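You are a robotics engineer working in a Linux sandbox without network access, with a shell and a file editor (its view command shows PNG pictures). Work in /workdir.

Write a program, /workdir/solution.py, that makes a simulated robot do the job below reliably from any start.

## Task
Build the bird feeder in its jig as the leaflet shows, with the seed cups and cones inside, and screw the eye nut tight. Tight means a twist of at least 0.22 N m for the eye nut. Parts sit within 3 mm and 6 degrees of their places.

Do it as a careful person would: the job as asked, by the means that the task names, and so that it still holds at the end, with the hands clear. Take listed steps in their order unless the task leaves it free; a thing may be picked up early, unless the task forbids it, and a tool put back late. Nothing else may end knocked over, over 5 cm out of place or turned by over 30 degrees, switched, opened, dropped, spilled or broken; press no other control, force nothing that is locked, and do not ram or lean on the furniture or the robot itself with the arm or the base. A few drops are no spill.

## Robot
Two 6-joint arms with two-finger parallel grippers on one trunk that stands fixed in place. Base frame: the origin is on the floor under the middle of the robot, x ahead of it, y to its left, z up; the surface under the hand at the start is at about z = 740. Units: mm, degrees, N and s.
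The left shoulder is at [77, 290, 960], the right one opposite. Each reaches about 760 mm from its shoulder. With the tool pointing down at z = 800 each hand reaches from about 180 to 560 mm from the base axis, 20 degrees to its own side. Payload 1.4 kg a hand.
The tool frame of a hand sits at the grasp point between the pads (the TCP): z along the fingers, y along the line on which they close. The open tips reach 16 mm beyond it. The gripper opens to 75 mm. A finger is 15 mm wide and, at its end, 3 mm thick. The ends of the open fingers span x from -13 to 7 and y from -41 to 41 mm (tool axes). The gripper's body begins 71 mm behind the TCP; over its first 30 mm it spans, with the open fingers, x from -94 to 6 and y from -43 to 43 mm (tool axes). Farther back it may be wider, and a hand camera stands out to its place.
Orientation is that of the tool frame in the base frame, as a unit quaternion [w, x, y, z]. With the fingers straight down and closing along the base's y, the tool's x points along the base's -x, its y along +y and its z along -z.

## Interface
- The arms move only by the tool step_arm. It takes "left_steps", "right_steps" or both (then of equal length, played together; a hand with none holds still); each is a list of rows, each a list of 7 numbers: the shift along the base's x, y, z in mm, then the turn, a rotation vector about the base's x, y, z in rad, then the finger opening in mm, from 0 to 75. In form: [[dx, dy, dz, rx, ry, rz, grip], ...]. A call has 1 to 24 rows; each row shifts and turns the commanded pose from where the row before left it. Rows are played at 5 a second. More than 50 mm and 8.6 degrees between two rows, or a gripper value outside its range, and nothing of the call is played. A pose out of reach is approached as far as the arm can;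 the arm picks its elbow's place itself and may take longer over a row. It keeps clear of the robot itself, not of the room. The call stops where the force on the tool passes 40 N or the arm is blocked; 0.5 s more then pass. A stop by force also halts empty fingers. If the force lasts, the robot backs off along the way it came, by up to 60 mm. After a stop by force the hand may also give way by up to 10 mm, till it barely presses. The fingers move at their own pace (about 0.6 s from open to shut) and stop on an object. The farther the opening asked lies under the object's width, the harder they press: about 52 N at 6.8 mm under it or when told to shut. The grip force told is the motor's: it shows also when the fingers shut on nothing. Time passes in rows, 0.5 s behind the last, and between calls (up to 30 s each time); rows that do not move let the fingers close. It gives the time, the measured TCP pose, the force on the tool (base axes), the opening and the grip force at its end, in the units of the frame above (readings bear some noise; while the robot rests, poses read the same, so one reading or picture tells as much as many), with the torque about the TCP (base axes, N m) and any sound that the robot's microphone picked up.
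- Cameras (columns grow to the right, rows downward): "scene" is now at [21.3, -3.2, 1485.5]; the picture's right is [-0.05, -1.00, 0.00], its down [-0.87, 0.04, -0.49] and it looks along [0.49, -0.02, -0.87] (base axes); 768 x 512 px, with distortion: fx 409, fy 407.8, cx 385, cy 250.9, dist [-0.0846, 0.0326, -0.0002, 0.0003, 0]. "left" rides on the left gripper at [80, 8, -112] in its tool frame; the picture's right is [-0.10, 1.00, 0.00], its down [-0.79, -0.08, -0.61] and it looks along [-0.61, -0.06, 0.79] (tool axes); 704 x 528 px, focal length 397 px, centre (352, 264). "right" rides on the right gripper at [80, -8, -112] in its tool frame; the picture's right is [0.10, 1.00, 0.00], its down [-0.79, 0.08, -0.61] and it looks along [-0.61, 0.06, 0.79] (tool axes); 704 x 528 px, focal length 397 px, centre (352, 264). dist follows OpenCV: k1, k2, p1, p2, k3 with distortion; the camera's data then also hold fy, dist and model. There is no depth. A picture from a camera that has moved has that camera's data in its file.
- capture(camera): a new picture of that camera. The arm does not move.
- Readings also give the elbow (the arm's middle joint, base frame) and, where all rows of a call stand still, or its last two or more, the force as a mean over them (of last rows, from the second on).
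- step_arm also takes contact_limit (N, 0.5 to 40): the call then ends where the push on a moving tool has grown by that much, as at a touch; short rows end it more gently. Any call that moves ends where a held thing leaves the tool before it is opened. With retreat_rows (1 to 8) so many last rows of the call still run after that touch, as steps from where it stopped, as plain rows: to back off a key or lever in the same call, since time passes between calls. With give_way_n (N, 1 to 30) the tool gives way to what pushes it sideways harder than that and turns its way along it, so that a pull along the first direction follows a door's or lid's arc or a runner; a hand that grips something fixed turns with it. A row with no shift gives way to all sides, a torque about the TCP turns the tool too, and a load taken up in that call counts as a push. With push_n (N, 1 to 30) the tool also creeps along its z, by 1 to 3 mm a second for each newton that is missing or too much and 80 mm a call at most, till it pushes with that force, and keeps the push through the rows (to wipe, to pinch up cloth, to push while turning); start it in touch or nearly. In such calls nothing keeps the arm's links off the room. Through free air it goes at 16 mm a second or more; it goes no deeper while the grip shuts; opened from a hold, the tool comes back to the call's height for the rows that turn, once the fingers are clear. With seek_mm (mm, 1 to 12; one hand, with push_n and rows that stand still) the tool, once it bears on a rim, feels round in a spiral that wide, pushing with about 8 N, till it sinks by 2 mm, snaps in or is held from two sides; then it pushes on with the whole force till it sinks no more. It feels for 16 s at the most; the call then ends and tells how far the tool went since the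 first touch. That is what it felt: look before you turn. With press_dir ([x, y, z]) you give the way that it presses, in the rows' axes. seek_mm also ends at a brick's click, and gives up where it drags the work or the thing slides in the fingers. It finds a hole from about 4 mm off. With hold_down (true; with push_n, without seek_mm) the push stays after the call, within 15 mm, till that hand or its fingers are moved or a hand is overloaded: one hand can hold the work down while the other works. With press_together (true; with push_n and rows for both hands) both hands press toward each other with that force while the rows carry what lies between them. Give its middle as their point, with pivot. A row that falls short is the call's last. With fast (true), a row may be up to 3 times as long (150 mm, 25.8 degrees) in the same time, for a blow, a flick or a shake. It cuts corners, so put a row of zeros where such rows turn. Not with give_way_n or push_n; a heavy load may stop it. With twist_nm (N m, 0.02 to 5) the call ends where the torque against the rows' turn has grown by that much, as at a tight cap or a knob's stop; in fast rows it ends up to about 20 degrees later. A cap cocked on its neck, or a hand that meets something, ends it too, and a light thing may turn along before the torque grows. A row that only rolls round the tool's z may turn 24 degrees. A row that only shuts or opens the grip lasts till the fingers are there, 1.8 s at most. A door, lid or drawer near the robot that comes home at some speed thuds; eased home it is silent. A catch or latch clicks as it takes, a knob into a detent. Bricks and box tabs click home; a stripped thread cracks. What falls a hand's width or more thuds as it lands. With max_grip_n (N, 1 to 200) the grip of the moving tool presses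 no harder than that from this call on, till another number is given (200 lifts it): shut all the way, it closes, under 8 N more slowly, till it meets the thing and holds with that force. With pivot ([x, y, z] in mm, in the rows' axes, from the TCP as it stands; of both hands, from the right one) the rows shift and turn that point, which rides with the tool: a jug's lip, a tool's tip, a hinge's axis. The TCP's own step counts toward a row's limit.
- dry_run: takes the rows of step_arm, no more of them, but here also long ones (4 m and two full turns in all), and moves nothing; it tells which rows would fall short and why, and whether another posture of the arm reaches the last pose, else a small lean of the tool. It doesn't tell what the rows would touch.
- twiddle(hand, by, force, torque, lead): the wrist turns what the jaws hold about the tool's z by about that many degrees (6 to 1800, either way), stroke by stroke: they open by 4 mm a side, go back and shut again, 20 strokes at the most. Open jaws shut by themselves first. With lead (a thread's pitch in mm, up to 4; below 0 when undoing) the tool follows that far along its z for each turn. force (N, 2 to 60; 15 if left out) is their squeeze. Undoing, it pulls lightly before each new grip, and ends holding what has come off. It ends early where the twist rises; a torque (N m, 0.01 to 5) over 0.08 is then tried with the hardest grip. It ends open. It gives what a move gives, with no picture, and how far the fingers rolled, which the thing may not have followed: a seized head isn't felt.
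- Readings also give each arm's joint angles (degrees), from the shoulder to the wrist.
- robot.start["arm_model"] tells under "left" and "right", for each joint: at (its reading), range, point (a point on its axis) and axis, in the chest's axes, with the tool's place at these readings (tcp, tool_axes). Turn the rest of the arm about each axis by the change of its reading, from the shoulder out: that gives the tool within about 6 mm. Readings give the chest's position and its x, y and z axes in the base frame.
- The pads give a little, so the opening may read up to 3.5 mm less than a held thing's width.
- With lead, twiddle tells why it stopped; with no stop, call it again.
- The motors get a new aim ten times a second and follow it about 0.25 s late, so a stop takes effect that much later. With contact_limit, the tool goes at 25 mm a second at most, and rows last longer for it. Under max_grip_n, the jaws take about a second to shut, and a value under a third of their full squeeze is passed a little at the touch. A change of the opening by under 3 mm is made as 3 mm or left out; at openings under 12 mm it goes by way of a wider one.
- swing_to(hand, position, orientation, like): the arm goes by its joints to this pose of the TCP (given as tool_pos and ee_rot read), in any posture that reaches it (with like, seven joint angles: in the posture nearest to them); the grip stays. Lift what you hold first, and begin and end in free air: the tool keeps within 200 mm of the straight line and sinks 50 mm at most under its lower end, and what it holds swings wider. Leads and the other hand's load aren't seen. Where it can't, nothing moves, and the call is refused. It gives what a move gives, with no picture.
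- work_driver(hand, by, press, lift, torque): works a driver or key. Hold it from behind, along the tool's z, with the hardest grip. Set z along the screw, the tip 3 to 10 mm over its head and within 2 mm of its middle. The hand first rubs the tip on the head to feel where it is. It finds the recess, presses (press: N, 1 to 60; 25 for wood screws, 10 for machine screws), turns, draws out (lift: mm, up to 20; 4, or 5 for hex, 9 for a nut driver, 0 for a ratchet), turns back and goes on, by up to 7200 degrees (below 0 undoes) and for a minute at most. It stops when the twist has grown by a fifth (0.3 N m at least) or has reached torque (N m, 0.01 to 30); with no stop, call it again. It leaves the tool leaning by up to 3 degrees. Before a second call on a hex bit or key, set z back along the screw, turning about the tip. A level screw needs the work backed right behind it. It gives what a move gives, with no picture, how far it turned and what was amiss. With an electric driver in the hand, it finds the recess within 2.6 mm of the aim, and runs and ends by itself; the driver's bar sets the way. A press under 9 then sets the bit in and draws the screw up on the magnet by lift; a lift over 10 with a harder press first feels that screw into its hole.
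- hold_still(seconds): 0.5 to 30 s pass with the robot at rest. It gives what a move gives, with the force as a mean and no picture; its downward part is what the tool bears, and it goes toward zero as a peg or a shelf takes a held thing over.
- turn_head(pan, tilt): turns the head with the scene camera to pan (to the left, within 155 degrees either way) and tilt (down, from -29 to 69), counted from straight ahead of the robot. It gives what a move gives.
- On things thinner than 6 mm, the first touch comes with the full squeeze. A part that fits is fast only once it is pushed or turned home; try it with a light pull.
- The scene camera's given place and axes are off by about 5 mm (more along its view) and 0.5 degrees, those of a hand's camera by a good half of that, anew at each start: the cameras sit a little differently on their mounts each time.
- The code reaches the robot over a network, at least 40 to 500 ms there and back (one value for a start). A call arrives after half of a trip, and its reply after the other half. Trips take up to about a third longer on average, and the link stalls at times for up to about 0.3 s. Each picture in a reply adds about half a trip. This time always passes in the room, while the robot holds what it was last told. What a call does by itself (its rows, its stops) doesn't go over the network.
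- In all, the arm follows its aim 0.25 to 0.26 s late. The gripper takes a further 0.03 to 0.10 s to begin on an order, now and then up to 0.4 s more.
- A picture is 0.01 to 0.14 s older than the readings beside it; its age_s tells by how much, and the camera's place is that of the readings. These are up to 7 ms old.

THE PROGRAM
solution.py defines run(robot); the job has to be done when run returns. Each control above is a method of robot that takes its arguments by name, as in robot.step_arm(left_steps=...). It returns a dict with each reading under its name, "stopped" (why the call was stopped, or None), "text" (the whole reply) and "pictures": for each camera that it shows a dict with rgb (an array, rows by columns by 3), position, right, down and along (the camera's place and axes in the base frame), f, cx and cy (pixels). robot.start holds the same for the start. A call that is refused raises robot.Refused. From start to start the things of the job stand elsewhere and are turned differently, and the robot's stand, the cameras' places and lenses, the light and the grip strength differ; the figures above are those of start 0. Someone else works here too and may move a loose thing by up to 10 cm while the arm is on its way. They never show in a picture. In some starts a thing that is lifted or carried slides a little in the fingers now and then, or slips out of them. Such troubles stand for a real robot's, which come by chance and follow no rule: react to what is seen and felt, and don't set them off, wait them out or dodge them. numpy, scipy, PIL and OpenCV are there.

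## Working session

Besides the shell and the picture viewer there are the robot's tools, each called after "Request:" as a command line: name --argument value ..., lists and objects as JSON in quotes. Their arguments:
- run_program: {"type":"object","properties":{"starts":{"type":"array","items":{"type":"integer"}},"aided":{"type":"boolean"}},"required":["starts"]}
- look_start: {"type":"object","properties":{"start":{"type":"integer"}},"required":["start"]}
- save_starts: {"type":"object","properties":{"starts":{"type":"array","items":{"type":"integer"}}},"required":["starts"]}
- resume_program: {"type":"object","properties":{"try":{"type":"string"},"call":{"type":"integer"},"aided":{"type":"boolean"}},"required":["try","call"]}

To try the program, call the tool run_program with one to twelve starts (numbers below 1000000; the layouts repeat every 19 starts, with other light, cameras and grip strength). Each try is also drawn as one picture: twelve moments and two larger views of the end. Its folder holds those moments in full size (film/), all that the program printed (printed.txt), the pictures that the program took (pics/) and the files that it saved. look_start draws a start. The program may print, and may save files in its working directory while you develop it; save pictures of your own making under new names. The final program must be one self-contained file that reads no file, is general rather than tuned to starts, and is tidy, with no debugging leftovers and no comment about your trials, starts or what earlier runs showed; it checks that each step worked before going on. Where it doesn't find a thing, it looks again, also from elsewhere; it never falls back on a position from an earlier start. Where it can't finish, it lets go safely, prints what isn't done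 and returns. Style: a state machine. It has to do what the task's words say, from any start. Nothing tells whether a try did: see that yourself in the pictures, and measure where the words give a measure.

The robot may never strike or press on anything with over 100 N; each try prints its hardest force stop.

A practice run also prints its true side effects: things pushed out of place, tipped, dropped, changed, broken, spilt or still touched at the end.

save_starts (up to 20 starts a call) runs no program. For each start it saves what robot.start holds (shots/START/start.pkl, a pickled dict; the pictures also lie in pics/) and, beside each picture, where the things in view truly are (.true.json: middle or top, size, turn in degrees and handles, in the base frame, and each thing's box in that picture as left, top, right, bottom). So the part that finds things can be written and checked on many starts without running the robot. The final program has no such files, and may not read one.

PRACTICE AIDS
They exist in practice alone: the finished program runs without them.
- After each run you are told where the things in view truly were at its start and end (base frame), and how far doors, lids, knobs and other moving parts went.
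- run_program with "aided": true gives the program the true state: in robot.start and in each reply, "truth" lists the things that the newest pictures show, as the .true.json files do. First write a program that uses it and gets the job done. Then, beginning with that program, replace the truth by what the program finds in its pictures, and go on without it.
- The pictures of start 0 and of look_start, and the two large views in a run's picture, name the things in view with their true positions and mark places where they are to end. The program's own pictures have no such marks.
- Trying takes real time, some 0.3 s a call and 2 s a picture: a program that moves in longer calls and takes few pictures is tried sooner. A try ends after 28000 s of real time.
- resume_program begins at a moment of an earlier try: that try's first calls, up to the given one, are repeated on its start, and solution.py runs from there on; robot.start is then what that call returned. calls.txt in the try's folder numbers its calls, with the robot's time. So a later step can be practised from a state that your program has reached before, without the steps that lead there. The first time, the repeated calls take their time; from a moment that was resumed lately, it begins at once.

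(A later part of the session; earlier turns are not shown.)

View /tmp/m.png

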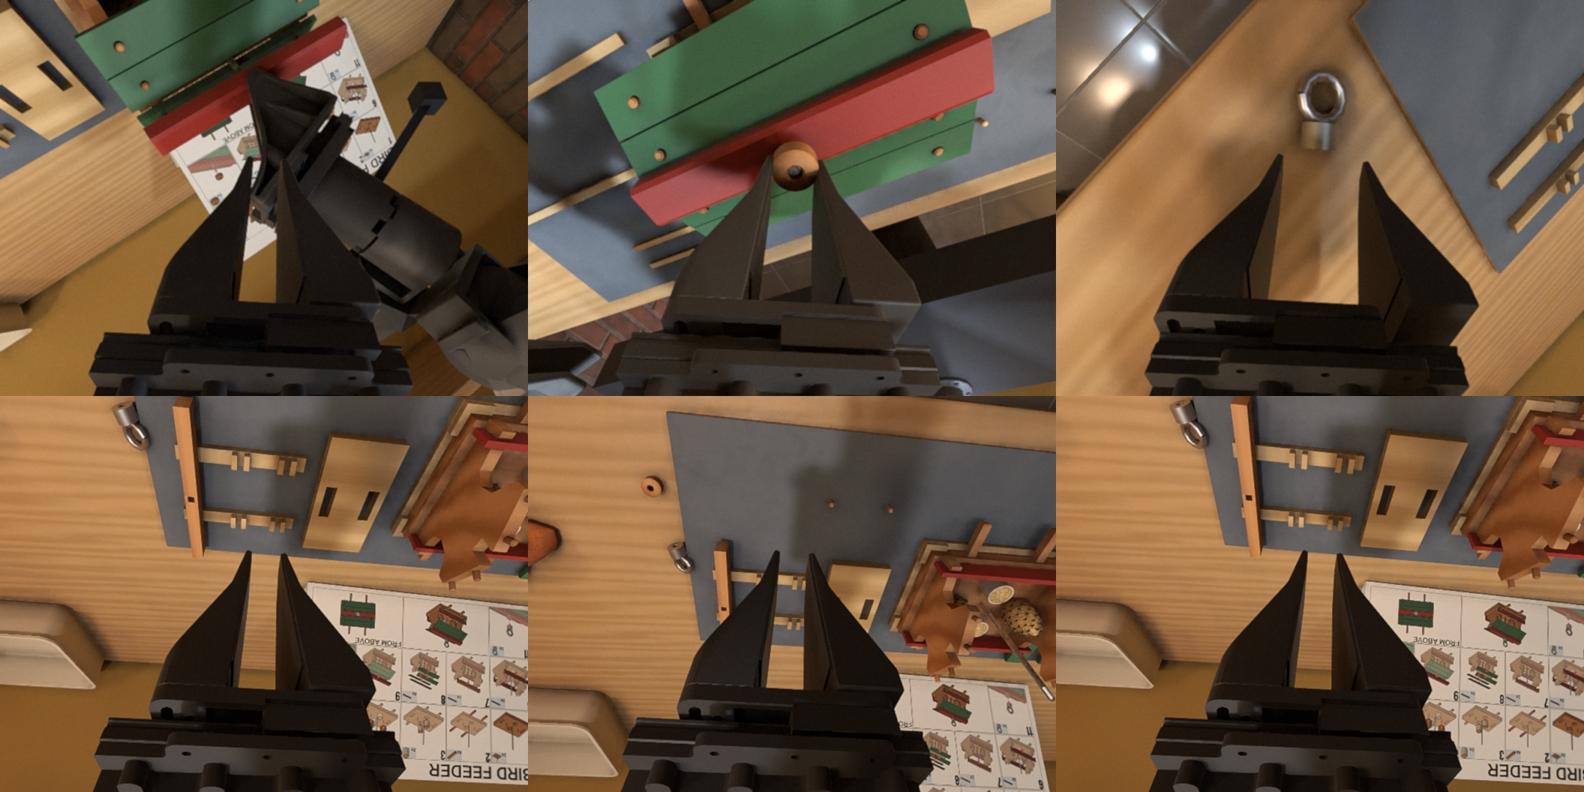

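View /workdir/runs/033_start200/film.png

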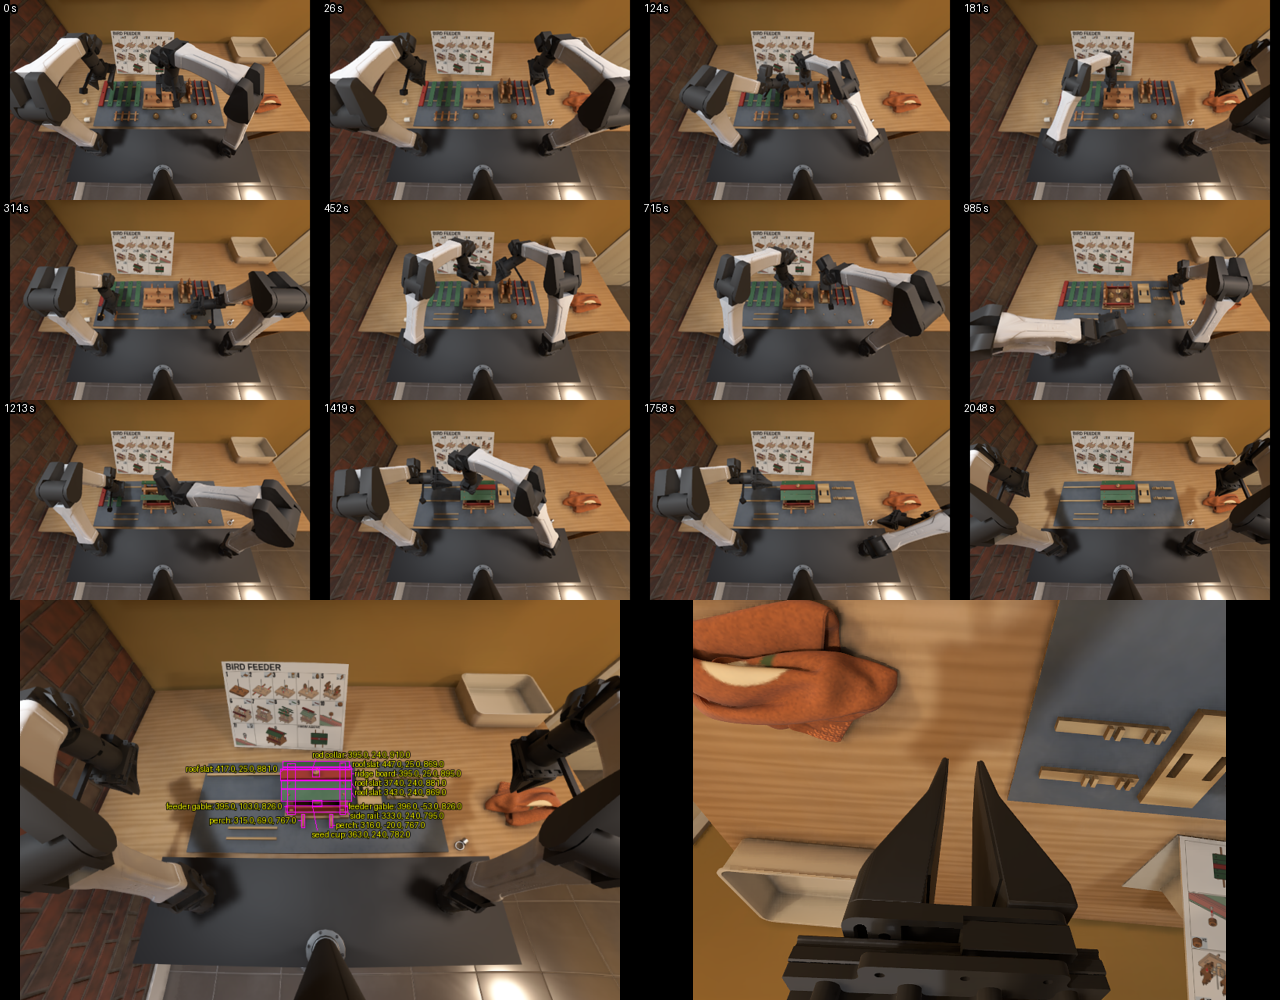

